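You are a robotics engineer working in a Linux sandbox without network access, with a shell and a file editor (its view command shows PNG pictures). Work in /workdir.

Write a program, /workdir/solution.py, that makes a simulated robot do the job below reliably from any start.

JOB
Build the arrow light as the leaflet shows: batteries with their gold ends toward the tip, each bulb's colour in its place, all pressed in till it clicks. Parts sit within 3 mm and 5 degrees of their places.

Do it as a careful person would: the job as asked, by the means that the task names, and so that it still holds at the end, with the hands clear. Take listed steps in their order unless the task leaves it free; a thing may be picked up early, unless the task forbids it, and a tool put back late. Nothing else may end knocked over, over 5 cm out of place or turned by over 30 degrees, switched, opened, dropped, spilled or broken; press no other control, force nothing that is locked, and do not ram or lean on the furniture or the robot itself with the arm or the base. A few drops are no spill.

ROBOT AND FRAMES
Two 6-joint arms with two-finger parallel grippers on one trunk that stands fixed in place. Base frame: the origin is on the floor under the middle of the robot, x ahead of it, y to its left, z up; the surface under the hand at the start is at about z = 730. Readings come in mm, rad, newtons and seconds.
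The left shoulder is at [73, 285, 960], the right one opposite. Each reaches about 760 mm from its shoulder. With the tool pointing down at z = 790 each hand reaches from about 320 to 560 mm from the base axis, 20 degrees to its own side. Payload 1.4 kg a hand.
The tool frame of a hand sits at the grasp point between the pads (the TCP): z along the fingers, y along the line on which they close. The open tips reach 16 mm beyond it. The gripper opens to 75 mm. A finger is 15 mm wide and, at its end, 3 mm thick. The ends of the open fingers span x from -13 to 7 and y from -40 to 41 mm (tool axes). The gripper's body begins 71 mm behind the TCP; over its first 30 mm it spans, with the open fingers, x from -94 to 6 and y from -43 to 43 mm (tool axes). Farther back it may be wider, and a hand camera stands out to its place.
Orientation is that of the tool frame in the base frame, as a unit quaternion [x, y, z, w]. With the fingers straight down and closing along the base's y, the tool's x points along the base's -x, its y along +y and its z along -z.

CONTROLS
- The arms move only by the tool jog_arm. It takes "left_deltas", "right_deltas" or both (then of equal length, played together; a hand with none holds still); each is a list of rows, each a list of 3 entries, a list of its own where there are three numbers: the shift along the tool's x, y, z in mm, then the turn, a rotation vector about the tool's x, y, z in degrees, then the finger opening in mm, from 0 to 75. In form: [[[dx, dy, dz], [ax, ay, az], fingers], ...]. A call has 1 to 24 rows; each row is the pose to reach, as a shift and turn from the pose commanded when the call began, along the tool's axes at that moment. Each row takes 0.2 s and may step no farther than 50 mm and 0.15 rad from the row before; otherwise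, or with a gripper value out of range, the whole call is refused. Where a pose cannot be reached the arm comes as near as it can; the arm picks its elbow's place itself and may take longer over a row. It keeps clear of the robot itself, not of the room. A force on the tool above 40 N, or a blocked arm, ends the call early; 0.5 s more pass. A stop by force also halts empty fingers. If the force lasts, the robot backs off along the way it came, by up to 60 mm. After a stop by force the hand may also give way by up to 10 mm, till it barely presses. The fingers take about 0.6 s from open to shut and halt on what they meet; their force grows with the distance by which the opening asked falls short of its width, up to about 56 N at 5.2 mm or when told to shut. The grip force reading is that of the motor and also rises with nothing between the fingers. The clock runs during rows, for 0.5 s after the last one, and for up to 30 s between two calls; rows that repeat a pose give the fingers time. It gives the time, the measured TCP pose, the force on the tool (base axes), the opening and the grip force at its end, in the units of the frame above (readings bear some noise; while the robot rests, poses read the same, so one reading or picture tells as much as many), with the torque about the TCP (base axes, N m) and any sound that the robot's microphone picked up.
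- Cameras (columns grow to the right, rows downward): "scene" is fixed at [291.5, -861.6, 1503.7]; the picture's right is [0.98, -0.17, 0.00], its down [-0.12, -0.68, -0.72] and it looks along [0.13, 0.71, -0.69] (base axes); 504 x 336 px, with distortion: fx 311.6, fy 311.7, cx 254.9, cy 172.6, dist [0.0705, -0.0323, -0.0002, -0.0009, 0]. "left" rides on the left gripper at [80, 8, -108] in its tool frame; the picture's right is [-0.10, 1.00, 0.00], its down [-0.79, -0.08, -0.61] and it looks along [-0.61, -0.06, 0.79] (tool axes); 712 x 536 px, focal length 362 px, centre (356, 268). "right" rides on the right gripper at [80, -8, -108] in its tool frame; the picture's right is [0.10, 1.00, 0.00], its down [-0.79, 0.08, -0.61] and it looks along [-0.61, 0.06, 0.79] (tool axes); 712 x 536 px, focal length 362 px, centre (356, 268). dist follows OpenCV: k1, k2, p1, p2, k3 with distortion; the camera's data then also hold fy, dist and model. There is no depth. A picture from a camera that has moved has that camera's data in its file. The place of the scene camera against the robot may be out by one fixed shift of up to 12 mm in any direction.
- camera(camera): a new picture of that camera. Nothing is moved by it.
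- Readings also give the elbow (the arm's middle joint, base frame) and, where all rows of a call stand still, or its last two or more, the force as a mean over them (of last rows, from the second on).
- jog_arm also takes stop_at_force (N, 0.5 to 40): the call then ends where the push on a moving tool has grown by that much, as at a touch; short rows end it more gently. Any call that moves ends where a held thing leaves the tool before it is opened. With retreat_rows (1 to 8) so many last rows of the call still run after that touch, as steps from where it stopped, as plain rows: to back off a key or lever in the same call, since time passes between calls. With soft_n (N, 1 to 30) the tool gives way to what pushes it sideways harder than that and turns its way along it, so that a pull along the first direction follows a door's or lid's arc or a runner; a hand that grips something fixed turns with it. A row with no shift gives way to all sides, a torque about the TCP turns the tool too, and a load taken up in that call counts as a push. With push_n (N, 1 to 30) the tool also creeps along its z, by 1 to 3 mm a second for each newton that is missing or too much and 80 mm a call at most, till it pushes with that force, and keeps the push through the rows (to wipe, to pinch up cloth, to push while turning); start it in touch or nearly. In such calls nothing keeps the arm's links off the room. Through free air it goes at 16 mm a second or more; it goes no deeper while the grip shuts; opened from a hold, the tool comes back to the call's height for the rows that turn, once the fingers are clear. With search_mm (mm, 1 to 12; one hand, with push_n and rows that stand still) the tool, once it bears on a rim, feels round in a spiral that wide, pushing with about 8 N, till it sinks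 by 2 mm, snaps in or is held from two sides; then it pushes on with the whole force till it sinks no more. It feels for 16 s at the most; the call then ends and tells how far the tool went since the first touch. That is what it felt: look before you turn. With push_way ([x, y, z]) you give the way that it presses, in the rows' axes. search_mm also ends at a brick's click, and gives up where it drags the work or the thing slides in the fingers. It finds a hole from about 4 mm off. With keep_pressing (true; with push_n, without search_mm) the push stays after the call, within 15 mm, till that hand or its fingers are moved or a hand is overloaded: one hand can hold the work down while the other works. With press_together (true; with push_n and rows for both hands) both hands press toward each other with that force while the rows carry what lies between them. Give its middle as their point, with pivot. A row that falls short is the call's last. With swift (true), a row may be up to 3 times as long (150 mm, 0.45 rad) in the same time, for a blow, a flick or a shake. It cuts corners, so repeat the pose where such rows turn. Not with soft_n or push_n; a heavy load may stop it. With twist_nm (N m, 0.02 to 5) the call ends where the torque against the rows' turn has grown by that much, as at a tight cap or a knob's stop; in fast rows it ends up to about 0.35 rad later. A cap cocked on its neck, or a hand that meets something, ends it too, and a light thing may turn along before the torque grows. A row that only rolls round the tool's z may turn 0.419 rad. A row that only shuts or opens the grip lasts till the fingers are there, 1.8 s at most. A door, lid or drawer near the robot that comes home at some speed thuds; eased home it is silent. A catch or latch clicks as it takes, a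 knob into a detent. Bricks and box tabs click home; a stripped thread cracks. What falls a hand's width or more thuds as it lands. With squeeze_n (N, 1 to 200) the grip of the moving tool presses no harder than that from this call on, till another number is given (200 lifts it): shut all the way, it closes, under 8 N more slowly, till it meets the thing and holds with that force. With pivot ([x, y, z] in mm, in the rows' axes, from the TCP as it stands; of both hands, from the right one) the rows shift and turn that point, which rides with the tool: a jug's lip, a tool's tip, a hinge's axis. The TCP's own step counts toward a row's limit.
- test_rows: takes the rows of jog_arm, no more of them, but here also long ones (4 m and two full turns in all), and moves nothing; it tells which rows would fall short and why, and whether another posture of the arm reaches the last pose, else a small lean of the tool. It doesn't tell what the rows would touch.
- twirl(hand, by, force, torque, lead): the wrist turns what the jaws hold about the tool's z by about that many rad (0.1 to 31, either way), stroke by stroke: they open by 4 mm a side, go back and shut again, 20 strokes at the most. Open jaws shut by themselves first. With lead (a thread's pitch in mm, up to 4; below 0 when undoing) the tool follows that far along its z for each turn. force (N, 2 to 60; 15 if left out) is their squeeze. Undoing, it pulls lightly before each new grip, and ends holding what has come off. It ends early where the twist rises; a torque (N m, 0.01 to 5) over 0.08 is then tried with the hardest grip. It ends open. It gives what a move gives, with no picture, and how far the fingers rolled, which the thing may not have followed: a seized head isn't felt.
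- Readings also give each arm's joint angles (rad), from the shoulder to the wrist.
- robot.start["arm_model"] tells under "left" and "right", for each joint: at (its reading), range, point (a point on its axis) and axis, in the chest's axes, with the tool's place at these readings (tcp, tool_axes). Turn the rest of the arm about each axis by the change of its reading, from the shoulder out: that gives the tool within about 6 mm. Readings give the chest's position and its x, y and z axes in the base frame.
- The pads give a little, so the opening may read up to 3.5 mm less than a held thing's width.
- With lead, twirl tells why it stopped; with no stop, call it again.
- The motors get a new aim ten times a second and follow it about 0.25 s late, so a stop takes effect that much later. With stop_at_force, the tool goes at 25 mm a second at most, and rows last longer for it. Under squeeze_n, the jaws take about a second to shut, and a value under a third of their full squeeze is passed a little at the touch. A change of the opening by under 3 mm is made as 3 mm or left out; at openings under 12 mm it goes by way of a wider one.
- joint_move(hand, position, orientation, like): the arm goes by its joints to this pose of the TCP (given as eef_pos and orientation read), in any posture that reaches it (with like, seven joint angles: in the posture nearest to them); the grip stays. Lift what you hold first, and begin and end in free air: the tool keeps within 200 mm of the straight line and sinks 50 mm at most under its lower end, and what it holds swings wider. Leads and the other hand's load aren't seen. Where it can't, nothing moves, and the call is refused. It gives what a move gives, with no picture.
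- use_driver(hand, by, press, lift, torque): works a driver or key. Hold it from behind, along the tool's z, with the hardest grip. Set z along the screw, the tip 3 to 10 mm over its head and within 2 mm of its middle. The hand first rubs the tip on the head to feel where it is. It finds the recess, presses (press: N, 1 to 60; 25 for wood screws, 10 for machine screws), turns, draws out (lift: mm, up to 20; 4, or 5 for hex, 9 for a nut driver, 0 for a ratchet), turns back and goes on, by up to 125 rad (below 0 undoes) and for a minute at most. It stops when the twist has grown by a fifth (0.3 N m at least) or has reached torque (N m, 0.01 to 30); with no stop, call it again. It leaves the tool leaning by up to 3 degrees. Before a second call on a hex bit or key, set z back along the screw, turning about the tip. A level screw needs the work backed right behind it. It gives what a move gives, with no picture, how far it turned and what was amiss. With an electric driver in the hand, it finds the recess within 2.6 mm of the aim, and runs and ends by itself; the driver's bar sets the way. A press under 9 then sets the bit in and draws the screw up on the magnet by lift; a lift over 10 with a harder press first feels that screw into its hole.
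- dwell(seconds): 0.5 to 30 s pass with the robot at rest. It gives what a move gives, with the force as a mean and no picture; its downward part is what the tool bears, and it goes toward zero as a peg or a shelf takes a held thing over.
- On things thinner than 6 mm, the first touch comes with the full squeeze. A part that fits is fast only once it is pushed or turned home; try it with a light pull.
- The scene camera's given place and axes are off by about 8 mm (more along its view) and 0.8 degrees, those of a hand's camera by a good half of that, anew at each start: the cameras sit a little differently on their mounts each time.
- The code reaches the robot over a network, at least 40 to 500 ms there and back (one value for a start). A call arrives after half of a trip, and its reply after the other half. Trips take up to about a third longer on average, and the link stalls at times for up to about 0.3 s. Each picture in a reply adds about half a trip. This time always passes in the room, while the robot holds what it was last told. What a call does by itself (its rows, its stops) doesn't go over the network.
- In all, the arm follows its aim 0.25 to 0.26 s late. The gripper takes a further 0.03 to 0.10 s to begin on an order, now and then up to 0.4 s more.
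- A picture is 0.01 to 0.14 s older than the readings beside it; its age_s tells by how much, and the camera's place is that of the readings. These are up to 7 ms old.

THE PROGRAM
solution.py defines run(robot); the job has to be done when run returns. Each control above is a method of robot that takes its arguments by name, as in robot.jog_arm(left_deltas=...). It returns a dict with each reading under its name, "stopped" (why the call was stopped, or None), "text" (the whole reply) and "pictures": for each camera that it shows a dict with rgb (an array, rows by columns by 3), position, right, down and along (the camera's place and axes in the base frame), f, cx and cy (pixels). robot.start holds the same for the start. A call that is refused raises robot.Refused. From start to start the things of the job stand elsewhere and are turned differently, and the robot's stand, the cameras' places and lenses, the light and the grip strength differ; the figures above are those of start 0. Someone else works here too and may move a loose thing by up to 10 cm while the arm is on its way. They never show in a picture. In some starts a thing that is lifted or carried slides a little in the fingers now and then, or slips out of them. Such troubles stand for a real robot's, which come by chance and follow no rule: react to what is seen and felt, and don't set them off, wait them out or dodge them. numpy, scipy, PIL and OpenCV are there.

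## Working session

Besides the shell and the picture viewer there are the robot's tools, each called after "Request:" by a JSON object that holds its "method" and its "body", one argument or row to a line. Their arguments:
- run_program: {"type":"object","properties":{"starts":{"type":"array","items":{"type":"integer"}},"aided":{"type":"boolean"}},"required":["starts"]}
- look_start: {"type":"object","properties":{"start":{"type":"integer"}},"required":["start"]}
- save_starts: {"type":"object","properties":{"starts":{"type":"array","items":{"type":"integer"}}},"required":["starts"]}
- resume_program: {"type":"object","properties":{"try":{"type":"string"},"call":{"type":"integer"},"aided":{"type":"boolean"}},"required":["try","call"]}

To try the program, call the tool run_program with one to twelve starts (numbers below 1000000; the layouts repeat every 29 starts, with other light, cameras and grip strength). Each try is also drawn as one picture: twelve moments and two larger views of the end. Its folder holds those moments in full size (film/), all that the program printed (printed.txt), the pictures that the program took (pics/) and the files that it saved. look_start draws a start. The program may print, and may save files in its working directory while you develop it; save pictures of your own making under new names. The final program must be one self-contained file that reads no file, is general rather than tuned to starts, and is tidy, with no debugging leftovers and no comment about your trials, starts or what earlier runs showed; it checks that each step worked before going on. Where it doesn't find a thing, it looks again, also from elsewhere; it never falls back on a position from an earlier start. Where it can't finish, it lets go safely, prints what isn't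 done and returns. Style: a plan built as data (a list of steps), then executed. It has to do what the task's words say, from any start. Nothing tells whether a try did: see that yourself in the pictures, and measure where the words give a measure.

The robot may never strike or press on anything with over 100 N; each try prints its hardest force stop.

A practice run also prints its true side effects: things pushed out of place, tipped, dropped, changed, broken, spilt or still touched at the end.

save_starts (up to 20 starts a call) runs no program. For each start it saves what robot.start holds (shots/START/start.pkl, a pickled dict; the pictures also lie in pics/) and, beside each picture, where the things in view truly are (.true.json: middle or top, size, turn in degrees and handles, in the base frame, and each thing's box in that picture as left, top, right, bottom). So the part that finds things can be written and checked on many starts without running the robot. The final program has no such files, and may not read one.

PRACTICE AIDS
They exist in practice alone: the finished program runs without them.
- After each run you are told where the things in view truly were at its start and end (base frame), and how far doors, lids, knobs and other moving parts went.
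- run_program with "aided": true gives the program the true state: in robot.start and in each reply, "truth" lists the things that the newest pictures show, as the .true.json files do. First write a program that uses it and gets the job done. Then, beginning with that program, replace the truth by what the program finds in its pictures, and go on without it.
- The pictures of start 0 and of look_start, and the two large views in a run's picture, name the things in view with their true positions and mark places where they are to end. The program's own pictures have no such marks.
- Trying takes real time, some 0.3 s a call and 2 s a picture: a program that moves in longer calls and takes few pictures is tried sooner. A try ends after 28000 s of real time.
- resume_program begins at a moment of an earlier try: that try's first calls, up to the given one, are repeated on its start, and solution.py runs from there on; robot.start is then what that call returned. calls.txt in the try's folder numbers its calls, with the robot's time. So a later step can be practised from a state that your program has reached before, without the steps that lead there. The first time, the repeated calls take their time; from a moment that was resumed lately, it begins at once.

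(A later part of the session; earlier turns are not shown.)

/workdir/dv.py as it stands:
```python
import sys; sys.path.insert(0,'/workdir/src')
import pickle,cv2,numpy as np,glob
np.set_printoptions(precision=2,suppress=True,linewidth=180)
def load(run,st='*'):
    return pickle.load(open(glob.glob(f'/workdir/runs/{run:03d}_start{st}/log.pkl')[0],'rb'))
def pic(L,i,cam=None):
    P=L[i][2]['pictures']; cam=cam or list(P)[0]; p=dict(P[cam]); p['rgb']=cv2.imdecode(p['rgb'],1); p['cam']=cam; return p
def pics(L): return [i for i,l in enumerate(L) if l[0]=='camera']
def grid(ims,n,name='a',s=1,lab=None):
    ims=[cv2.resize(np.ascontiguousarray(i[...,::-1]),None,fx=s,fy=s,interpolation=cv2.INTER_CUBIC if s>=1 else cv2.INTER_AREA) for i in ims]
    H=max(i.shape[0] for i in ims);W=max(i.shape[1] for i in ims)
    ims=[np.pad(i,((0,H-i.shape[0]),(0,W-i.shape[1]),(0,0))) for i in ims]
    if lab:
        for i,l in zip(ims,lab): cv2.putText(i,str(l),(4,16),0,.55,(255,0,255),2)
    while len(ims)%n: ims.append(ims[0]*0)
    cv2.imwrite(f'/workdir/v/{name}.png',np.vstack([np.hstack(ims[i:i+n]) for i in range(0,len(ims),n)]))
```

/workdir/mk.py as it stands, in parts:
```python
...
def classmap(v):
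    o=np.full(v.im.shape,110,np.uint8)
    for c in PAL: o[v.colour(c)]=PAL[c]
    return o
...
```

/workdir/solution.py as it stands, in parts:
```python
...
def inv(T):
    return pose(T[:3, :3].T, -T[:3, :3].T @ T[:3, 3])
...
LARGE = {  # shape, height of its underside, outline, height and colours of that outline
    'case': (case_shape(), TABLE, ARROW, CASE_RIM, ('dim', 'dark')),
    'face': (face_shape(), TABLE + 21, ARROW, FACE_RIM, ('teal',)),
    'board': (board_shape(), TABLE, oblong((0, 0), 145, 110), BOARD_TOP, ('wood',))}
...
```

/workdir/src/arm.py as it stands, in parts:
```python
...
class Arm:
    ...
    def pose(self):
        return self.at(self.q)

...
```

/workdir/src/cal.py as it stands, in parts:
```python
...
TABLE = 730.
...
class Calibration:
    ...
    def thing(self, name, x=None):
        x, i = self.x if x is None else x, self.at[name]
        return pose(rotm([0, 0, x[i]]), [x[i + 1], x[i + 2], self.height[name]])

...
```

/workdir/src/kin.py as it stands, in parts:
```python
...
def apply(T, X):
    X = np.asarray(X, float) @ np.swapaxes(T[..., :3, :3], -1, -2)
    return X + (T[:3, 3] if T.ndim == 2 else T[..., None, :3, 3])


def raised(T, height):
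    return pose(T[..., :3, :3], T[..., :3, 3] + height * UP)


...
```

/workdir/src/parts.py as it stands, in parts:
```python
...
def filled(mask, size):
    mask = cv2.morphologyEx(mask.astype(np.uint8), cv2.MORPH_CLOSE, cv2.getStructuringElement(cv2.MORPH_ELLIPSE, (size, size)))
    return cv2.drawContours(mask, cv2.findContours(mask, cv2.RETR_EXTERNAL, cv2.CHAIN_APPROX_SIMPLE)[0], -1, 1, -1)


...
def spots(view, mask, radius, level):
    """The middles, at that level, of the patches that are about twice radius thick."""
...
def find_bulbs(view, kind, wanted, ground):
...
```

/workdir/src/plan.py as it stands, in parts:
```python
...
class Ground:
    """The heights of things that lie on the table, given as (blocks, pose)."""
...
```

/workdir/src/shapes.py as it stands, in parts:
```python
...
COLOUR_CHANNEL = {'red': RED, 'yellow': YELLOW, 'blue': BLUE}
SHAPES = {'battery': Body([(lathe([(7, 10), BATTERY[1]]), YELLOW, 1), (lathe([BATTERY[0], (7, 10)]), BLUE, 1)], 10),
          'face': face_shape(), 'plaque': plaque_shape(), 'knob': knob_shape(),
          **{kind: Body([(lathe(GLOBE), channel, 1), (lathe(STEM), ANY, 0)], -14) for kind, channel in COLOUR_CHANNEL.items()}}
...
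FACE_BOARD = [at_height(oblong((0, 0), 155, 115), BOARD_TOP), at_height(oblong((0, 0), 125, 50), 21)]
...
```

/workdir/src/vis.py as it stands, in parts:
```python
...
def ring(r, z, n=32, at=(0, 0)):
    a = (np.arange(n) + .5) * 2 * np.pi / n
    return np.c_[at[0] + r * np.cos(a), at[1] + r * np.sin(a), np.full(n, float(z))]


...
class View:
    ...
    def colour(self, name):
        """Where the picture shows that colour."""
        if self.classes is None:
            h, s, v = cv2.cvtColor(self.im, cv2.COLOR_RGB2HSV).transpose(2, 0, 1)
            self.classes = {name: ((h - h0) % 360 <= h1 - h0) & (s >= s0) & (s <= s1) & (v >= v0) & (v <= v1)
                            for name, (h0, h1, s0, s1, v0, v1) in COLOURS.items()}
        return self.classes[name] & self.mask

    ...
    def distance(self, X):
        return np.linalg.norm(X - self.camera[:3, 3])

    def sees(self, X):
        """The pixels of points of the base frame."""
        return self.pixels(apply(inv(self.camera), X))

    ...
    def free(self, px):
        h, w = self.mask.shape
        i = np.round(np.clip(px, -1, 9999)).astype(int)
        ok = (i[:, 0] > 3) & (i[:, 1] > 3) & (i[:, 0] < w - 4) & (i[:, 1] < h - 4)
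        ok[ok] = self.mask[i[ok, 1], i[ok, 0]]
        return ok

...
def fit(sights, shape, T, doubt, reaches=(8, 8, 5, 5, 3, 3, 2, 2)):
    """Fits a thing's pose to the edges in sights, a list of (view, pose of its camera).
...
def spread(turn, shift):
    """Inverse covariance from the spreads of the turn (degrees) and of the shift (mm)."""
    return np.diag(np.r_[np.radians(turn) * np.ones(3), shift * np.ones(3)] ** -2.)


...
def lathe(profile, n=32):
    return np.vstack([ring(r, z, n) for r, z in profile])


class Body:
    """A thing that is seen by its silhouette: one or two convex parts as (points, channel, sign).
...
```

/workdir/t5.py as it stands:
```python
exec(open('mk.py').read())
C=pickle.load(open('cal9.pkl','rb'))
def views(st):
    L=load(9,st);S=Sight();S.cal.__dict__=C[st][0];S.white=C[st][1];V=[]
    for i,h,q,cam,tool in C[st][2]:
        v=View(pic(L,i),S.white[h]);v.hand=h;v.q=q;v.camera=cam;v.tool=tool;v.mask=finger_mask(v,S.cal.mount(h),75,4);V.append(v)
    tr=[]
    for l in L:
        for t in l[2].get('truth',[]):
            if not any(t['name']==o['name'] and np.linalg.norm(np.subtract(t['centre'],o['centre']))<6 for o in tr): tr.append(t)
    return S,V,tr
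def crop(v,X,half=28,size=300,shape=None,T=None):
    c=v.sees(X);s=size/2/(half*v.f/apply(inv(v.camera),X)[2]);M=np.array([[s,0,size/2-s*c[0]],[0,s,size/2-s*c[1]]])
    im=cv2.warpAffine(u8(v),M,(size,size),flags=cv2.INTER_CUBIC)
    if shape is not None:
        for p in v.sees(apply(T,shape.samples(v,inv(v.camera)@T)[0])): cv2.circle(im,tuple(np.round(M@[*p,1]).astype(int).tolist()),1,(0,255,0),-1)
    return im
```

```bash
cd /workdir && sed -n 331,650p src/job.py
```

```text
        """The poses at which the case would stand free, with the room round it."""
        ground = self.ground(case=False)
        x, y, yaw = combinations(xs, range(-100, 161, 20), yaws)
        for C in pose(rz(yaw), np.c_[x, y, np.full(len(x), TABLE)]):
            X = apply(C, CASE_FOOT)
            if X[:, 0].min() > STAND_FRONT and X[:, 0].max() < LEAFLET and (room := ground.room(X)) >= 9:
                yield C, room

    def place_case(self):
        """Stands the case where both arms can do all the work on it."""
        for _ in range(5):
            self.find_case()
            faces = [part for part in self.loose if part.kind == 'face']
            face = max(faces, key=lambda part: part.score) if faces else self.find('face')
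            rated = sorted(((self.awkwardness(C) + 30 / room, C) for C, room in
                            self.free_places(range(280, 421, 15), range(0, 360, 12))), key=lambda r: r[0])
            best = next((r for r in rated[:60] if np.isfinite(r[0]) and self.face_grasp(face, r[1])), (np.inf, None))
            if self.awkwardness(self.case) < best[0] + 6 and self.face_grasp(face, self.case):
                return
            if best[1] is None:
                raise Failed('no room for the case')
            self.move_case(best[1])
        raise Failed('the case does not stay in place')

    def move_case(self, goal):
        """Carries the case to goal, or as far toward it as one grasp allows."""
        C, ground = self.case, self.ground()
        holds = sorted(((cost, arm, Grasp(hold, tool, cost)) for arm in self.arms.values() for hold, tools, costs in grasps('case', C)
                        for cost, tool in itertools.islice(feasible(arm, ground, tools, costs, hold.opening, 70), 60)), key=lambda h: h[0])
        stops = sorted((Q for Q, _ in self.free_places(range(300, 501, 25), range(0, 360, 20))),
                       key=lambda Q: np.linalg.norm(gap(Q, goal) * [90, 90, 90, 1, 1, 1]))
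        for Q in [goal] + stops[:150]:
            for _, arm, grasp in holds:
                G = inv(grasp.tool) @ C
                if strain(arm, Q @ inv(G), 70) < 2 and self.way_for(arm, 'case', C, Q, G) is not None:
                    self.use(arm.hand).opening = grasp.hold.opening
                    arm.travel(raised(grasp.tool, 55))
                    if 'case' not in self.look().found or np.linalg.norm((self.case - C)[:3, 3]) > 15:
                        return
                    self.close_on(Part('case', self.case), grasp._replace(tool=self.case @ inv(G)))
                    self.bring(raised(Q @ inv(self.held.G), 30))
                    self.put_down(raised(Q @ inv(self.held.G), -1))
                    return self.cal.place('case', Q, 5, 8)
        raise Failed('no way to move the case')

    # ------------------------------------------------------------ the small parts

    def placing(self, arm, ground, step, G, bias=np.zeros(3)):
        """The best (cost, pose) of the tool for putting in the step's part when it is held as G, or None."""
        fitting = FITTINGS[step.kind]
        tools, cost = placings(step.kind, pose(p=bias) @ raised(self.case @ step.seat, fitting.rest), G)
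        if step.kind == 'face':
            return cost[0], tools[0]
        if self.held:
            cost = cost + .5 * np.abs(arm.joints(tools) - arm.q).max(1)
        return cheapest(feasible(arm, ground, tools, cost, HOLDS[step.kind][0].width + 7, fitting.hover, 0), 12)

    def direct_grasp(self, arm, ground, step, P, among=12):
        """The best grasp on a part at P with which it can go straight into its place, or None."""
        options = []
        for hold, tools, costs in grasps(step.kind, P):
            fit = suits(step.kind, inv(tools) @ P) & (hold.closing is not UP)
            for cost, tool in itertools.islice(feasible(arm, ground, tools[fit], costs[fit], hold.opening, 45), among):
                if onward := self.placing(arm, ground, step, pinched(hold, inv(tool) @ P)):
                    options.append((cost + onward[0], Grasp(hold, tool, cost + onward[0])))
        return options and cheapest(options, len(options))[1] or None

    def any_grasp(self, arm, ground, part):
        for least in (1.5, 0):
            options = [(best[0], Grasp(hold, best[1], best[0])) for hold, tools, costs in grasps(part.kind, part.T)
                       if (best := cheapest(feasible(arm, ground, tools, costs, hold.opening, 45, least), 60))]
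            if options:
                return cheapest(options)[1]
        return None

    def choose_grasp(self, step, part):
        """The grasp for the part, and whether it takes the part straight to its place."""
        if part.kind == 'face':
            return self.face_grasp(part, self.case), True
        ground = self.ground(without=part)
        sure_of_it = part.flat or part.kind not in COLOUR_CHANNEL or part.snags
        grasp = self.direct_grasp(self.arm, ground, step, part.T) if sure_of_it else None
        return (grasp, True) if grasp else (self.any_grasp(self.arm, ground, part), False)

    def pick_up(self, step, part):
        """Picks the part up; tells whether it is held so that it can go in."""
        arm = self.arm
        grasp, direct = self.choose_grasp(step, part)
        for _ in range(3):
            if grasp is None:
                break
            arm.opening = grasp.hold.opening
            arm.travel(raised(grasp.tool, 45))
            view, before = self.look(), part.T
            if not refit(view.without(self.fitted()), part, Ground(self.furniture())):
                raise Failed(f'the {part.kind} is not where it was')
            tool = followed(grasp, before, part)
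            if np.linalg.norm(gap(grasp.tool, tool) * [50, 50, 50, 1, 1, 1]) < 16 and arm.margin(tool) > .05:
                self.close_on(part, grasp._replace(tool=tool))
                self.feel(self.look())
                return direct
            grasp, direct = self.choose_grasp(step, part)
        raise Failed(f'no way to take the {part.kind}')

    def set_aside(self, step=None):
        """Lays the part down in the open, if possible so that the next grasp takes it to the step's place."""
        arm, (part, hold, G) = self.arm, self.held
        if part.kind in WEIGHTS:
            self.bring(raised(part.T @ inv(G), 30))
            self.put_down(part.T @ inv(G))
            self.loose += [part] if part.kind == 'face' else []
            return
        ground = self.ground()
        x, y, yaw = combinations(range(250, 431, 30), SIDE[arm.hand] * np.arange(130, 491, 40), range(0, 360, 20))
        spots = pose(rz(yaw), np.c_[x, y, np.full(len(x), TABLE)])
        crowding = (ground.heights(apply(spots, SURROUNDINGS))[-1] > TABLE) @ SURROUNDINGS_WEIGHT
        usual = (spots @ LYING[part.kind]) @ inv(USUAL_GRIPS[part.kind])
        cost = crowding + np.minimum(strain(arm, usual, 45), 6) + np.abs(x - 320) / 100 + np.abs(np.abs(y) - 300) / 200
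        options = []
        for i in np.argsort(cost)[:400]:
            P = spots[i] @ LYING[part.kind]
            if best := cheapest(feasible(arm, ground, *placings(part.kind, P, G), hold.opening, 45, 0), 3):
                onward = step and self.direct_grasp(arm, ground, step, P, 3)
                options.append((cost[i] + best[0] + (onward.cost if onward else 30), best[1], P))
                if len(options) > 60 or sum(option[0] < 30 for option in options) > 8:
                    break
        if not options:
            raise Failed(f'nowhere to lay the {part.kind}')
        _, tool, P = cheapest(options, len(options))
        arm.travel(raised(tool, 35))
        self.feel(self.look())
        tool = pinned(tool[:3, :3], self.held.G[:3, 3], P[:3, 3])
        lowest = min(apply(tool @ self.held.G, block)[:, 2].min() for block in SHAPES[part.kind].blocks)
        self.put_down(raised(tool, TABLE - lowest))
        self.loose.append(Part(part.kind, P, 1000, part.snags))

    def fetch(self, step):
        """Ends with a part for the step in the hand, held so that it can go in."""
        for _ in range(4):
            part = self.find(step.kind)
            if step.kind == 'face':
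                self.look_from_seat(step, part)
            try:
                if self.pick_up(step, part):
                    return
            except Failed:
                part.snags += 1
                raise
            self.set_aside(step)
        raise Failed(f'the {step.kind} does not lie right')

    def look_from_seat(self, step, face):
        """Looks at the case with the arm as it will be over it, since the face will hide it."""
        if grasp := self.face_grasp(face, self.case):
            for height in (110, 70):
                self.arm.travel(raised(self.case @ step.seat @ inv(face.T) @ grasp.tool, height))
                if 'case' not in self.look().found:
                    self.find_case()

    def line_up(self, step, bias):
        """Hovers over the part's place till case and part are seen as expected; gives the tool's pose at rest."""
        fitting, ground, last = FITTINGS[step.kind], self.ground(), None
        for _ in range(5):
            best = self.placing(self.arm, ground, step, self.held.G, bias)
            if best is None:
                raise Failed(f'the {step.kind} cannot go in as it is held')
            if last is not None and np.linalg.norm(gap(last, best[1]) * [40, 40, 40, 1, 1, 1]) < 8:
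                return best[1]
            last = best[1]
            self.bring(raised(last, fitting.hover - fitting.rest))
            view = self.look()
            self.feel(view)
            if 'case' not in view.found:
                if step.kind == 'face':
                    break
                self.find_case()
                last = None
            ground = self.ground()
        raise Failed(f'the {step.kind} does not line up')

    def height_over(self, tool):
        """How far the hand is above that pose, allowing for the arm's give."""
        return self.arm.pose[2, 3] - tool[2, 3] + FLEX * max(self.arm.force[2], 0)

    def lower(self, step, tool):
        """Lowers the part to its rest, feeling for the way in if it lands on a rim; tells whether it got there."""
        arm, depth = self.arm, FITTINGS[step.kind].entry - FITTINGS[step.kind].rest
        arm.move(raised(tool, depth + 7), 5)
        for height in np.linspace(depth, -2, int(depth / 6) + 2)[1:]:
            arm.move(raised(tool, height), 4)
            if self.height_over(tool) > max(height + 4.5, depth / 2):
                arm.push(9, search_mm=5)
                break
        sunk = self.height_over(tool) < depth / 2
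        arm.ease()
        self.cal.loosen('case', .3, 1)
        return sunk

    def put_in(self, step):
        """Puts the held part in its place and lets go."""
        for ahead in (0, 0, 3, -3):
            clicks = self.arm.clicks
            tool = self.line_up(step, ahead * unit(self.arm.pose[:3, 0] * [1, 1, 0]))
            if self.lower(step, tool):
                self.placed.append(step)
                self.clicked += [step] * (self.arm.clicks > clicks)
                self.sight.close(step.kind == 'face' or self.sight.closed)
                return self.let_go()
            self.arm.move(raised(self.arm.pose, 20), 5)
        self.held.part.snags += 1
        raise Failed(f'the {step.kind} does not go in')

    def shows(self, view, step):
        """Whether the view shows the step's part in its place."""
        if step.kind == 'face':
            return 'case' in view.found
        others = [(SHAPES[other.kind].blocks, self.case @ other.seat) for other in self.placed
                  if other is not step and other.kind in COLOUR_CHANNEL]
        rest = 0 if step in self.clicked else FITTINGS[step.kind].rest
        return is_at(view.without(others), step.kind, raised(self.case @ step.seat, rest))

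    def confirm(self, step):
        """Makes sure, from up to three places, that the step's part is in its place."""
        for distance, spin in ((200, None), (230, 60), (230, -60)):
            if self.shows(self.look_at((self.case @ step.seat)[:3, 3], distance + 90 * (step.kind == 'face'), spin=spin), step):
                return
        self.placed.remove(step)
        self.clicked = [other for other in self.clicked if other is not step]
        self.sight.close(PLAN[3] in self.placed)
        self.loose.append(Part(step.kind, raised(self.case @ step.seat, 8), 1000))
        raise Failed(f'the {step.name} is not in its place')

    def press_home(self, step, hard):
        """Presses on the part, harder and harder, till it clicks."""
        fitting = FITTINGS[step.kind]
        arm, seen = self.use(fitting.hands[0]), False
        arm.opening = fitting.straddle
        for _ in range(3):
            C, ground = self.case, Ground(arrow(self.case, [other for other in self.placed if other is not step]))
            tools, cost = pressings(step, C)
            best = cheapest(feasible(arm, ground, tools, cost + .5 * np.abs(arm.joints(tools) - arm.q).max(1), arm.opening, 30, 0))
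            if best is None:
                raise Failed(f'no way to press the {step.kind}')
            arm.travel(raised(best[1], 30))
            view = self.look()
            if 'case' not in view.found:
                self.find_case()
            elif seen := np.linalg.norm((self.case - C)[:3, 3]) < 10:
                break
        if not seen:
            raise Failed('the case is not to be seen')
        tool, clicks = self.case @ inv(C) @ best[1], arm.clicks
        if not self.shows(view, step):
            self.confirm(step)
            arm.travel(raised(tool, 30))
        arm.move(raised(tool, 8), 5)
        arm.move(raised(tool, 1), 3)
        for force in (6, 11, 16, 20, 24, 27, 30):
            if arm.press(tool, FINGERTIPS, force) or arm.clicks > clicks or abs(self.height_over(tool)) > 7:
                break
        if hard and arm.clicks == clicks and abs(self.height_over(tool)) < 7:
            arm.push(30)
        self.clicked += [step] * (arm.clicks > clicks)
        arm.ease()
        arm.move(raised(arm.pose, 30), 7)
        self.cal.loosen('case', .3, 1)

    # ------------------------------------------------------------ the steps

    def attempt(self, step):
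        if step.kind == 'case':
            if not self.sight.white:
                self.survey()
            return self.place_case()
        if step not in self.placed:
            self.fetch(step)
            self.put_in(step)
        for hard in (False, True, True):
            if step.kind == 'face' or step in self.clicked:
                break
            self.press_home(step, hard)
        self.confirm(step)
        if step.kind != 'face' and step not in self.clicked:
            print(f'The {step.name} is in place and pressed, but no click was heard.')

    def do(self, step):
        """Tries the step till it has worked; tells whether it has."""
        for _ in range(8):
            try:
                self.attempt(step)
                return True
            except Failed as trouble:
                print(f'{step.name}: {trouble}')
                self.recover()
        return False

    def finish(self):
        """Takes both hands away."""
        for arm in (self.arm, self.arms['left' if self.arm.hand == 'right' else 'right']):
            try:
                arm.sure = False
                arm.travel(REST[arm.hand])
            except Failed as trouble:
                print(f'The {arm.hand} hand did not get clear: {trouble}')


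def run(robot):
    job = Job(robot)
    done = list(itertools.takewhile(job.do, PLAN))
    job.finish()
    left = [step.name for step in PLAN[len(done):]]
    print('Not done: ' + ', '.join(left) if left else 'The arrow light is built.')
```

View /workdir/start0/pics/000_scene.png

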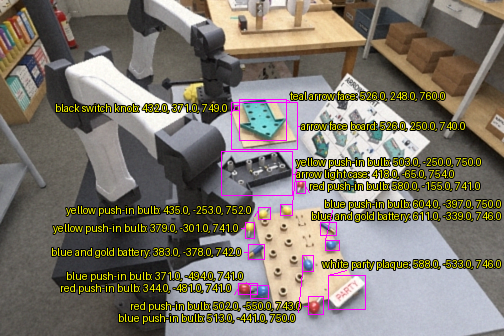

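```bash
cd /workdir && cat mk.py lay.py truth.py | head -80; ls runs | tail -40; ls shots | wc -l; cat shots/0/*scene*.true.json 2>/dev/null | head -c 3000; ls shots/0 shots/0/pics
```

```text
import sys,os
exec(''.join(open(f'/workdir/src/{n}.py').read()+'\n' for n in ('kin','vis','shapes','cal','arm','see','parts','plan','job') if os.path.exists(f'/workdir/src/{n}.py')))
from dv import *
def draw(v,shape,T,im=None,s=2,col=(255,0,0)):
    if im is None: im=cv2.resize(np.clip(v.im,0,255).astype(np.uint8),None,fx=s,fy=s,interpolation=cv2.INTER_CUBIC)
    P=shape.samples(v,T)[0]
    for p in v.pixels(apply(T,P)): cv2.circle(im,tuple(np.round((p+.5)*s-.5).astype(int).tolist()),1,col,-1)
    return im
def rough_mask(v):
    m=np.ones(v.mask.shape,np.uint8)
    cv2.fillPoly(m,[np.array([[250,215],[275,240],[280,400],[445,400],[430,200],[470,200],[680,400],[712,536],[0,536],[60,400]])],0); v.mask=m>0
def shapefit(make,g,views,Ts,rounds=(5,4,3,2,2,2),fix=()):
    # joint fit of shape parameters and poses; make(g) must keep the number of rows
    names=[k for k in g if k not in fix]
    for reach in rounds:
        S=make(g); D=[]
        for k in names:
            h=dict(g);h[k]+=.01;D.append((make(h).rows[:,:3]-S.rows[:,:3])/.01)
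        D=np.array(D);n=len(names);N=n+6*len(views);H=np.eye(N)*1e-2;b=np.zeros(N);rs=[]
        for i,(v,T) in enumerate(zip(views,Ts)):
            P,normal,signed,ch=S.samples(v,T);idx=[np.argmin(np.abs(S.rows[:,:3]-p).sum(1)) for p in P]
            X=apply(T,P);off,st=v.edges(v.pixels(X),normal,signed,ch,reach)
            grad=np.c_[normal,-(normal*X[:,:2]).sum(1)/X[:,2]]*(v.f/X[:,2:])@T[:3,:3]
            J=np.zeros((len(P),N));J[:,:n]=np.einsum('knj,nj->nk',D[:,idx],grad);J[:,n+6*i:n+6*i+6]=np.c_[np.cross(P,grad),grad]
            w=np.minimum(st/12,1)/(1+(off/(.3*reach))**2)**2
            H+=(J.T*w)@J;b+=(J.T*w)@off;rs.append(off[st>0])
        x=np.linalg.solve(H,b)*1.2
        for k,d in zip(names,x): g[k]+=d
        Ts=[nudge(T,x[n+6*i:n+6*i+6]) for i,T in enumerate(Ts)]
    print('mad',[round(float(np.median(np.abs(r))),2) for r in rs]);print({k:round(float(x),2) for k,x in g.items()})
    return g,Ts

def tool_of(r,h): return pose(Rot.from_quat(r[h+'_orientation']).as_matrix(),r[h+'_eef_pos'])
def cam_of(p): return pose(Rot.from_matrix(np.array([p['right'],p['down'],p['along']]).T).as_matrix(),p['position'])
def qpic(L,i):
    h=L[i][1]['camera'];G=inv(tool_of(L[0][2],h))@cam_of(L[0][2]['pictures'][h]);return ik(h,cam_of(L[i][2]['pictures'][h])@inv(G))
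TN={'case':'arrow light case','face':'teal arrow face','board':'bulb board'}
def shot(L,i):
    h=L[i][1]['camera'];j=max(k for k in range(i) if h+'_gripper_width' in L[k][2]);return pic(L,i),qpic(L,i),L[j][2][h+'_gripper_width']
PAL={'red':(255,0,0),'yellow':(255,255,0),'blue':(0,160,255),'navy':(0,0,200),'gold':(255,128,0),'teal':(0,200,160),'wood':(160,130,90),'dark':(0,0,0),'white':(255,255,255)}
def classmap(v):
    o=np.full(v.im.shape,110,np.uint8)
    for c in PAL: o[v.colour(c)]=PAL[c]
    return o
def u8(v): return np.clip(v.im,0,255).astype(np.uint8)
exec(open('mk.py').read())
from truth import things
def px(X): X=np.asarray(X,float);return np.round(np.c_[(700-X[...,1].ravel())*.27,(800-X[...,0].ravel())*.27]).astype(np.int32)
ims=[]
for s in range(29):
    im=np.full((185,365,3),235,np.uint8)
    for t in things(s):
        T=pose(rz(t.get('yaw',0)),t['centre']);n=t['name']
        if 'board' in n: cv2.polylines(im,[px(apply(T,at_height(oblong((0,0),t['size'][0]/2,t['size'][1]/2),0)))],True,(160,120,60),1)
        elif 'case' in n: cv2.fillPoly(im,[px(apply(T,at_height(ARROW,0)))],(60,60,60))
        elif 'face' in n: cv2.fillPoly(im,[px(apply(T,at_height(ARROW,0)))],(0,170,150))
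        elif 'plaq' in n: cv2.fillPoly(im,[px(apply(T,at_height(oblong((0,0),52,14),0)))],(255,130,200))
        elif 'shirt' in n: cv2.circle(im,tuple(px(t['centre'])[0].tolist()),20,(220,200,0),1)
        else: cv2.circle(im,tuple(px(t['centre'])[0].tolist()),4,{'red':(255,0,0),'yel':(210,190,0),'blu':(0,100,255),'bla':(0,0,0)}.get(n[:3],(0,0,0)) if 'batt' not in n else (0,200,0),-1)
    cv2.polylines(im,[px(apply(pose(rz(146),[318,-35,0]),at_height(ARROW,0)))],True,(255,0,255),1)
    cv2.ellipse(im,tuple(px([60,-300,0])[0].tolist()),(140,140),0,0,360,(170,170,170),1)
    ims.append(im)
grid(ims,5,'a',1,list(range(29)))
import json,glob
def things(s):
    out=[]
    for c in ('scene','left','right'):
        for t in json.load(open(f'/workdir/shots/{s}/pics/000_{c}.true.json'))['things']:
            if not any(t['name']==o['name'] and t['centre']==o['centre'] for o in out): out.append(t)
    return out
003_start13
004_start28
005_start28
006_start16
007_start1
007_start15
007_start5
008_start1
009_start0
009_start10
009_start12
009_start17
009_start2
009_start23
009_start26
009_start7
010_start0
011_start0
011_start7
012_start0
013_start0
014_start0
015_start0
016_start0
017_start0
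018_start0
019_start0
020_start0
021_start0
022_start0
023_start0
024_start0
025_start0
026_start0
29
shots/0:
pics
start.pkl

shots/0/pics:
000_left.json
000_left.png
000_left.true.json
000_right.json
000_right.png
000_right.true.json
000_scene.json
000_scene.png
000_scene.true.json
```

```bash
cd /workdir && cat > t8.py <<'E'
exec(open('t5.py').read())
ims=[];lab=[]
for st in (0,2,7,10,12,17,23,26):
    S,V,tr=views(st)
    t=[t for t in tr if 'knob' in t['name']][0];X=np.array(t['centre'])
    for k,v in enumerate(V):
        if v.free(v.sees(ring(12,X[2],8,X[:2]))).all() and apply(inv(v.camera),X)[2]>50:
            ims.append(crop(v,X,40,200));lab.append(f'{st}.{k} {v.distance(X):.0f}')
            c=v.im[tuple(np.round(v.sees(X)).astype(int)[::-1])];print(lab[-1],c)
grid(ims,7,'a',1,lab)
E
OMP_NUM_THREADS=1 python3 t8.py
```

```text
0.0 395 [104.33 105.75 113.41]
0.1 308 [233.46 234.39 230.26]
2.0 400 [74.17 72.82 77.94]
2.1 342 [184.81 189.71 194.39]
2.11 783 [41.73 37.55 36.71]
7.0 462 [49.25 44.96 45.64]
10.0 448 [76.3  77.6  85.66]
10.1 332 [160.59 161.57 166.22]
12.0 428 [112.1  109.76 113.88]
12.11 846 [47.53 43.15 41.56]
17.0 429 [61.51 58.44 61.39]
17.1 365 [133.39 131.1  132.19]
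17.11 810 [42.16 39.13 38.38]
23.0 418 [101.2  100.44 105.3 ]
23.1 366 [90.9  89.61 92.57]
26.0 407 [67.85 67.71 71.34]
26.1 343 [88.83 87.41 88.05]
```

View /workdir/v/a.png

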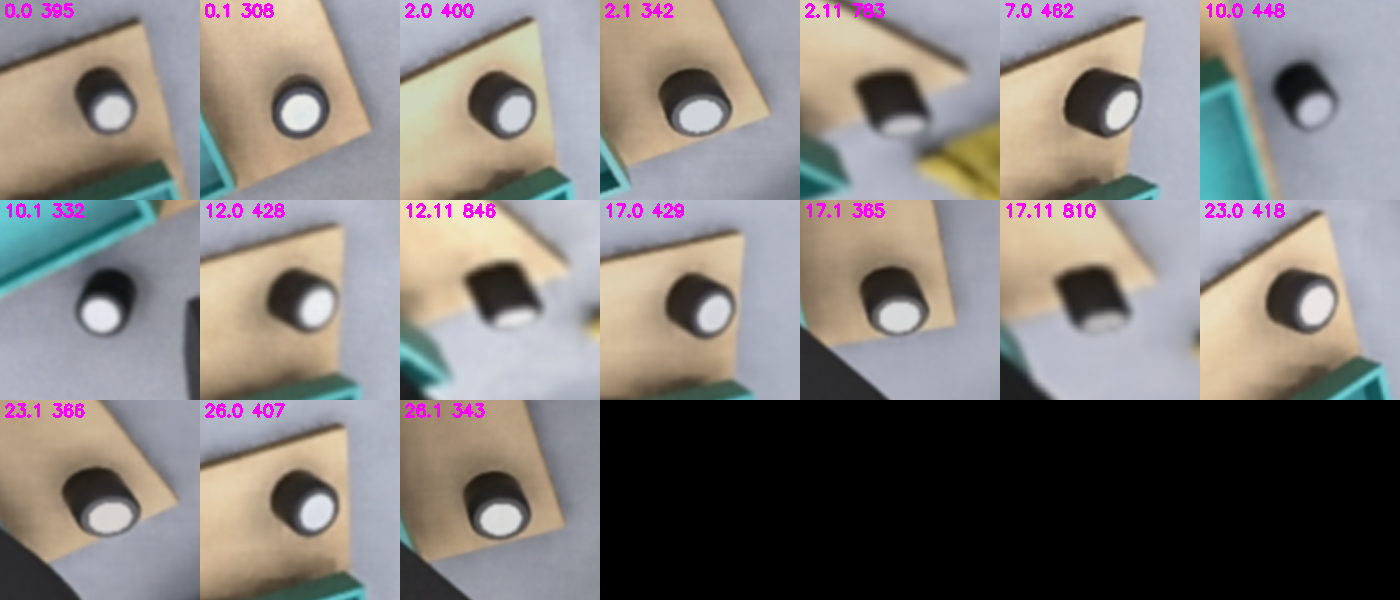

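```bash
cd /workdir && cat > t9.py <<'E'
exec(open('t5.py').read())
from multiprocessing import Pool
def job(st):
    S,V,tr=views(st);out=[]
    g=Ground([(LARGE[n][0].blocks,S.cal.thing(n)) for n in('case','board')]+[(FACE_BOARD,raised(S.cal.thing('face'),-21))])
    for k,v in enumerate(V):
        for t in tr:
            kind=t['name'].split()[0]
            if 'push-in' not in t['name']: continue
            X=np.array(t['centre']);d=v.distance(X)
            if d<420 and v.free(v.sees(ring(24,X[2],8,X[:2]))).all() and apply(inv(v.camera),X)[2]>50:
                w=lambda Y:np.linalg.norm(Y-X)<25
                P=[p for p in find_bulbs(v,kind,w,g) if p]
                if P and np.linalg.norm(apply(P[0].T,[0,0,-9])-X)<9: continue
                sp=list(filter(w,spots(v,filled(v.colour(kind),5),13,TABLE+22)))
                msg=f'{st}.{k} {kind} z{X[2]:.0f} spots {len(sp)}'
                if sp:
                    ball = Body([(lathe([(13.3 * np.sin(a), 13.3 * np.cos(a)) for a in np.linspace(.1, 3.04, 12)], 24), COLOUR_CHANNEL[kind], 1)])
                    f=fit([(v, v.camera)], ball, pose(p=sp[0]), spread(.1, [12, 12, 9]), (12, 12, 8, 6, 4, 4))
                    msg+=f' ball {f[0][:3,3]-X} {f[1]:.2f}'
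                if P: msg+=f' found {apply(P[0].T,[0,0,-9])-X} {P[0].score:.1f}'
                v2=copy.copy(v);v2.im=classmap(v).astype(np.float32)
                out.append((msg,np.hstack([crop(v,X,32,170,*( (SHAPES[kind],P[0].T) if P else (ball,f[0]) if sp else ())),crop(v2,X,32,170)])))
    return out
cv2.setNumThreads(1);O=sum(Pool(2).map(job,(0,2,7,10,12,23,26),1),[])
for o in O: print(o[0])
O=O[:32];grid([o[1] for o in O],4,'a',1,[o[0][:12] for o in O])
E
OMP_NUM_THREADS=1 python3 t9.py
```

```text
0.5 blue z741 spots 1 ball [ 7.74  3.71 12.12] 0.93 found [-1.3   3.73 11.39] 15.3
0.5 red z741 spots 1 ball [-8.93  4.25 13.22] 0.90 found [0.39 1.58 8.89] 15.9
0.5 yellow z741 spots 1 ball [-3.27  4.61 21.49] 0.87 found [-6.51 -4.63 20.5 ] 18.0
0.6 red z743 spots 1 ball [-12.79   0.61  15.42] 0.78 found [-3.68  4.22 11.11] 11.7
0.6 blue z750 spots 1 ball [-6.21 -7.32 17.13] 0.73 found [-3.23  0.9   8.82] 17.0
0.7 yellow z741 spots 1 ball [ 8.65  6.26 24.  ] 0.78 found [ 4.52 -1.62 13.84] 15.2
0.8 yellow z750 spots 1 ball [-4.73 -9.47 23.93] 0.76 found [-2.68 -0.98  8.9 ] 23.7
0.9 yellow z752 spots 0
0.9 yellow z741 spots 1 ball [ 5.45 10.44 23.65] 0.74 found [ 2.01  1.   13.38] 16.6
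0.9 yellow z750 spots 0
0.10 red z741 spots 1 ball [-0.82  6.87 14.8 ] 0.79 found [-7.35 -0.64 14.01] 16.4
0.13 blue z750 spots 0
0.13 blue z750 spots 1 ball [  3.9  -20.5    8.74] 0.35 found [ 6.36 -7.68  0.21] 32.5
0.14 yellow z752 spots 0
0.16 yellow z750 spots 0
0.17 yellow z741 spots 1 ball [ 0.36  8.31 23.38] 0.58
0.17 yellow z750 spots 0
2.3 blue z741 spots 1 ball [-13.19   6.61  15.63] 0.89 found [-6.84 12.61 14.23] 13.7
2.5 blue z743 spots 1 ball [-15.73  -0.24  21.47] 0.86 found [-6.76 -4.43 17.34] 15.2
2.6 red z741 spots 1 ball [-7.36 -9.14 18.32] 0.81 found [-6.71 -0.54 14.21] 14.6
2.7 yellow z743 spots 0
2.9 yellow z750 spots 0
2.9 red z741 spots 1 ball [ 5.34  0.13 10.96] 0.82 found [-2.59  6.46 10.9 ] 10.9
2.10 yellow z743 spots 1 ball [-11.5    4.58  19.94] 0.81 found [-4.08 -1.78 13.68] 14.9
2.10 blue z741 spots 1 ball [-7.82 -4.04 19.49] 0.51 found [ 1.18 -0.67 10.25] 8.5
2.14 yellow z741 spots 0
2.17 yellow z741 spots 0
2.21 blue z741 spots 0
7.3 yellow z741 spots 1 ball [-15.71   8.38  16.08] 0.88 found [-6.37  2.63  9.29] 18.1
7.3 yellow z743 spots 1 ball [-13.77  14.82  20.29] 0.83 found [-4.7   6.84 14.17] 16.8
7.7 red z741 spots 1 ball [12.39  2.75 26.1 ] 0.74 found [ 3.34  0.73 12.47] 14.5
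7.8 yellow z750 spots 0
7.10 yellow z741 spots 1 ball [-9.25 -4.19 18.53] 1.00 found [-1.06 -6.82 12.13] 15.3
7.10 blue z750 spots 1 ball [ 6.59 -7.38 23.84] 0.80 found [ 0.88 -1.91  9.56] 20.2
7.11 blue z762 spots 0
7.11 blue z750 spots 1 ball [ 0.02 -9.04 17.95] 1.00 found [-6.87 -4.18 12.95] 17.2
7.11 yellow z743 spots 0
7.14 red z762 spots 0
7.15 yellow z741 spots 1 ball [-14.12  -5.47  17.4 ] 0.61 found [-11.37  10.43   4.75] 21.1
7.17 red z741 spots 1 ball [ 9.19 26.72 18.88] 0.67 found [ 0.8  13.55  9.51] 13.4
7.17 red z750 spots 1 ball [ 1.22 -4.1  -2.81] 0.65 found [10.7  -7.45 -6.84] 13.7
7.19 red z762 spots 0
7.19 yellow z743 spots 0
10.5 yellow z741 spots 0
10.7 yellow z741 spots 1 ball [  6.62 -12.42  19.75] 0.79 found [ 2.55 -3.45 13.17] 10.8
10.9 red z750 spots 1 ball [ 4.27  4.76 -1.13] 0.78 found [ 6.34 -4.68 -5.36] 9.1
10.9 yellow z741 spots 1 ball [ 5.56 -9.02 26.35] 0.65 found [ 1.55 -0.74 17.65] 8.1
10.11 yellow z741 spots 1 ball [-5.08 -7.06 21.89] 0.79 found [-8.95  0.79 20.43] 14.2
10.12 blue z750 spots 0
10.13 blue z750 spots 1 ball [ 3.76  2.54 -1.98] 0.86 found [ 9.54  8.21 -3.69] 19.3
10.14 yellow z741 spots 1 ball [14.71  1.95  2.43] 0.60 found [ 7.33 -4.18 -4.79] 27.9
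10.19 yellow z741 spots 0
10.19 blue z750 spots 0
12.3 yellow z743 spots 1 ball [ 0.33 16.7  16.25] 0.93 found [ 0.67  6.31 10.91] 13.6
12.7 yellow z750 spots 1 ball [-0.37 -5.85 22.46] 0.53 found [  0.58 -15.82  14.42] 12.5
12.7 red z750 spots 1 ball [  5.79 -13.77  14.6 ] 1.00 found [-0.04 -5.74  8.14] 17.2
12.7 blue z750 spots 1 ball [11.54 -1.98 20.6 ] 0.78 found [ 2.94 -2.9   8.33] 20.3
12.8 blue z741 spots 1 ball [ -3.76 -19.65  20.48] 0.86 found [-12.01 -14.93  19.04] 12.2
12.9 yellow z750 spots 1 ball [-1.08 -6.72 11.43] 0.81 found [0.42 2.48 9.97] 11.9
12.9 blue z750 spots 1 ball [10.    2.04 22.58] 0.72 found [ 2.4  -1.51 10.14] 22.1
12.10 blue z741 spots 1 ball [  0.14 -10.38  16.39] 0.93 found [-8.35 -5.57 15.85] 15.2
12.10 red z750 spots 1 ball [ 3.38 -8.05 16.28] 0.89 found [-3.64 -2.45 13.24] 19.2
12.11 yellow z741 spots 1 ball [-10.38   2.99  23.73] 0.87 found [-5.34 -4.19 16.85] 18.2
12.11 yellow z743 spots 0
12.16 blue z750 spots 1 ball [ 2.19 11.56 17.2 ] 0.59 found [-1.23  4.56  7.89] 15.7
12.21 red z750 spots 1 ball [24.43 -0.6  -5.16] 0.83 found [13.95  3.07 -7.62] 20.6
12.21 blue z741 spots 0
12.22 blue z762 spots 0
23.5 blue z741 spots 1 ball [ 3.78 -8.7  19.66] 0.76 found [-4.63 -8.15 17.36] 16.5
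23.5 blue z741 spots 1 ball [ 2.33  7.33 13.32] 0.92 found [-5.55  1.29 13.03] 13.7
23.6 blue z750 spots 1 ball [13.96  5.26 -0.7 ] 0.81 found [ 8.64 -1.3  -5.13] 20.3
23.7 yellow z750 spots 0
23.7 yellow z750 spots 1 ball [-0.7  -9.77 21.46] 0.84 found [-4.46 -2.56 12.21] 19.6
23.9 blue z741 spots 1 ball [ 5.53 11.72 15.33] 0.87 found [0.18 3.14 9.66] 15.2
23.10 red z741 spots 1 ball [-0.9   3.99 28.96] 0.73 found [ 3.57 -1.34 16.92] 10.1
23.11 red z741 spots 1 ball [-10.45   1.35  22.97] 0.82 found [-2.75 -3.54 14.92] 18.2
23.17 red z762 spots 0
23.17 yellow z750 spots 1 ball [ 15.94 -12.16  -0.59] 0.73 found [ 9.07 -7.12 -4.  ] 15.5
23.17 red z750 spots 1 ball [ 25.66 -14.79  -8.36] 0.71 found [14.09 -8.75 -9.55] 12.2
26.5 red z741 spots 1 ball [-1.73  8.67 17.57] 0.77 found [-8.28  1.65 17.75] 13.8
26.5 yellow z741 spots 1 ball [ 1.37  1.96 17.13] 0.67 found [-3.47 -3.23  9.89] 21.4
26.5 yellow z743 spots 0
26.7 yellow z741 spots 0
26.7 yellow z741 spots 1 ball [11.55  0.28 25.58] 0.74 found [ 6.27 -4.63 20.82] 11.8
26.9 yellow z741 spots 1 ball [10.12  4.41 28.28] 0.70 found [ 3.36 -1.4  18.47] 14.2
26.10 yellow z741 spots 1 ball [-6.09 -9.48 21.07] 0.58 found [-2.9  -0.58 12.79] 19.3
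26.22 yellow z741 spots 0
26.23 yellow z741 spots 0
26.23 blue z762 spots 0
26.23 blue z750 spots 0
```

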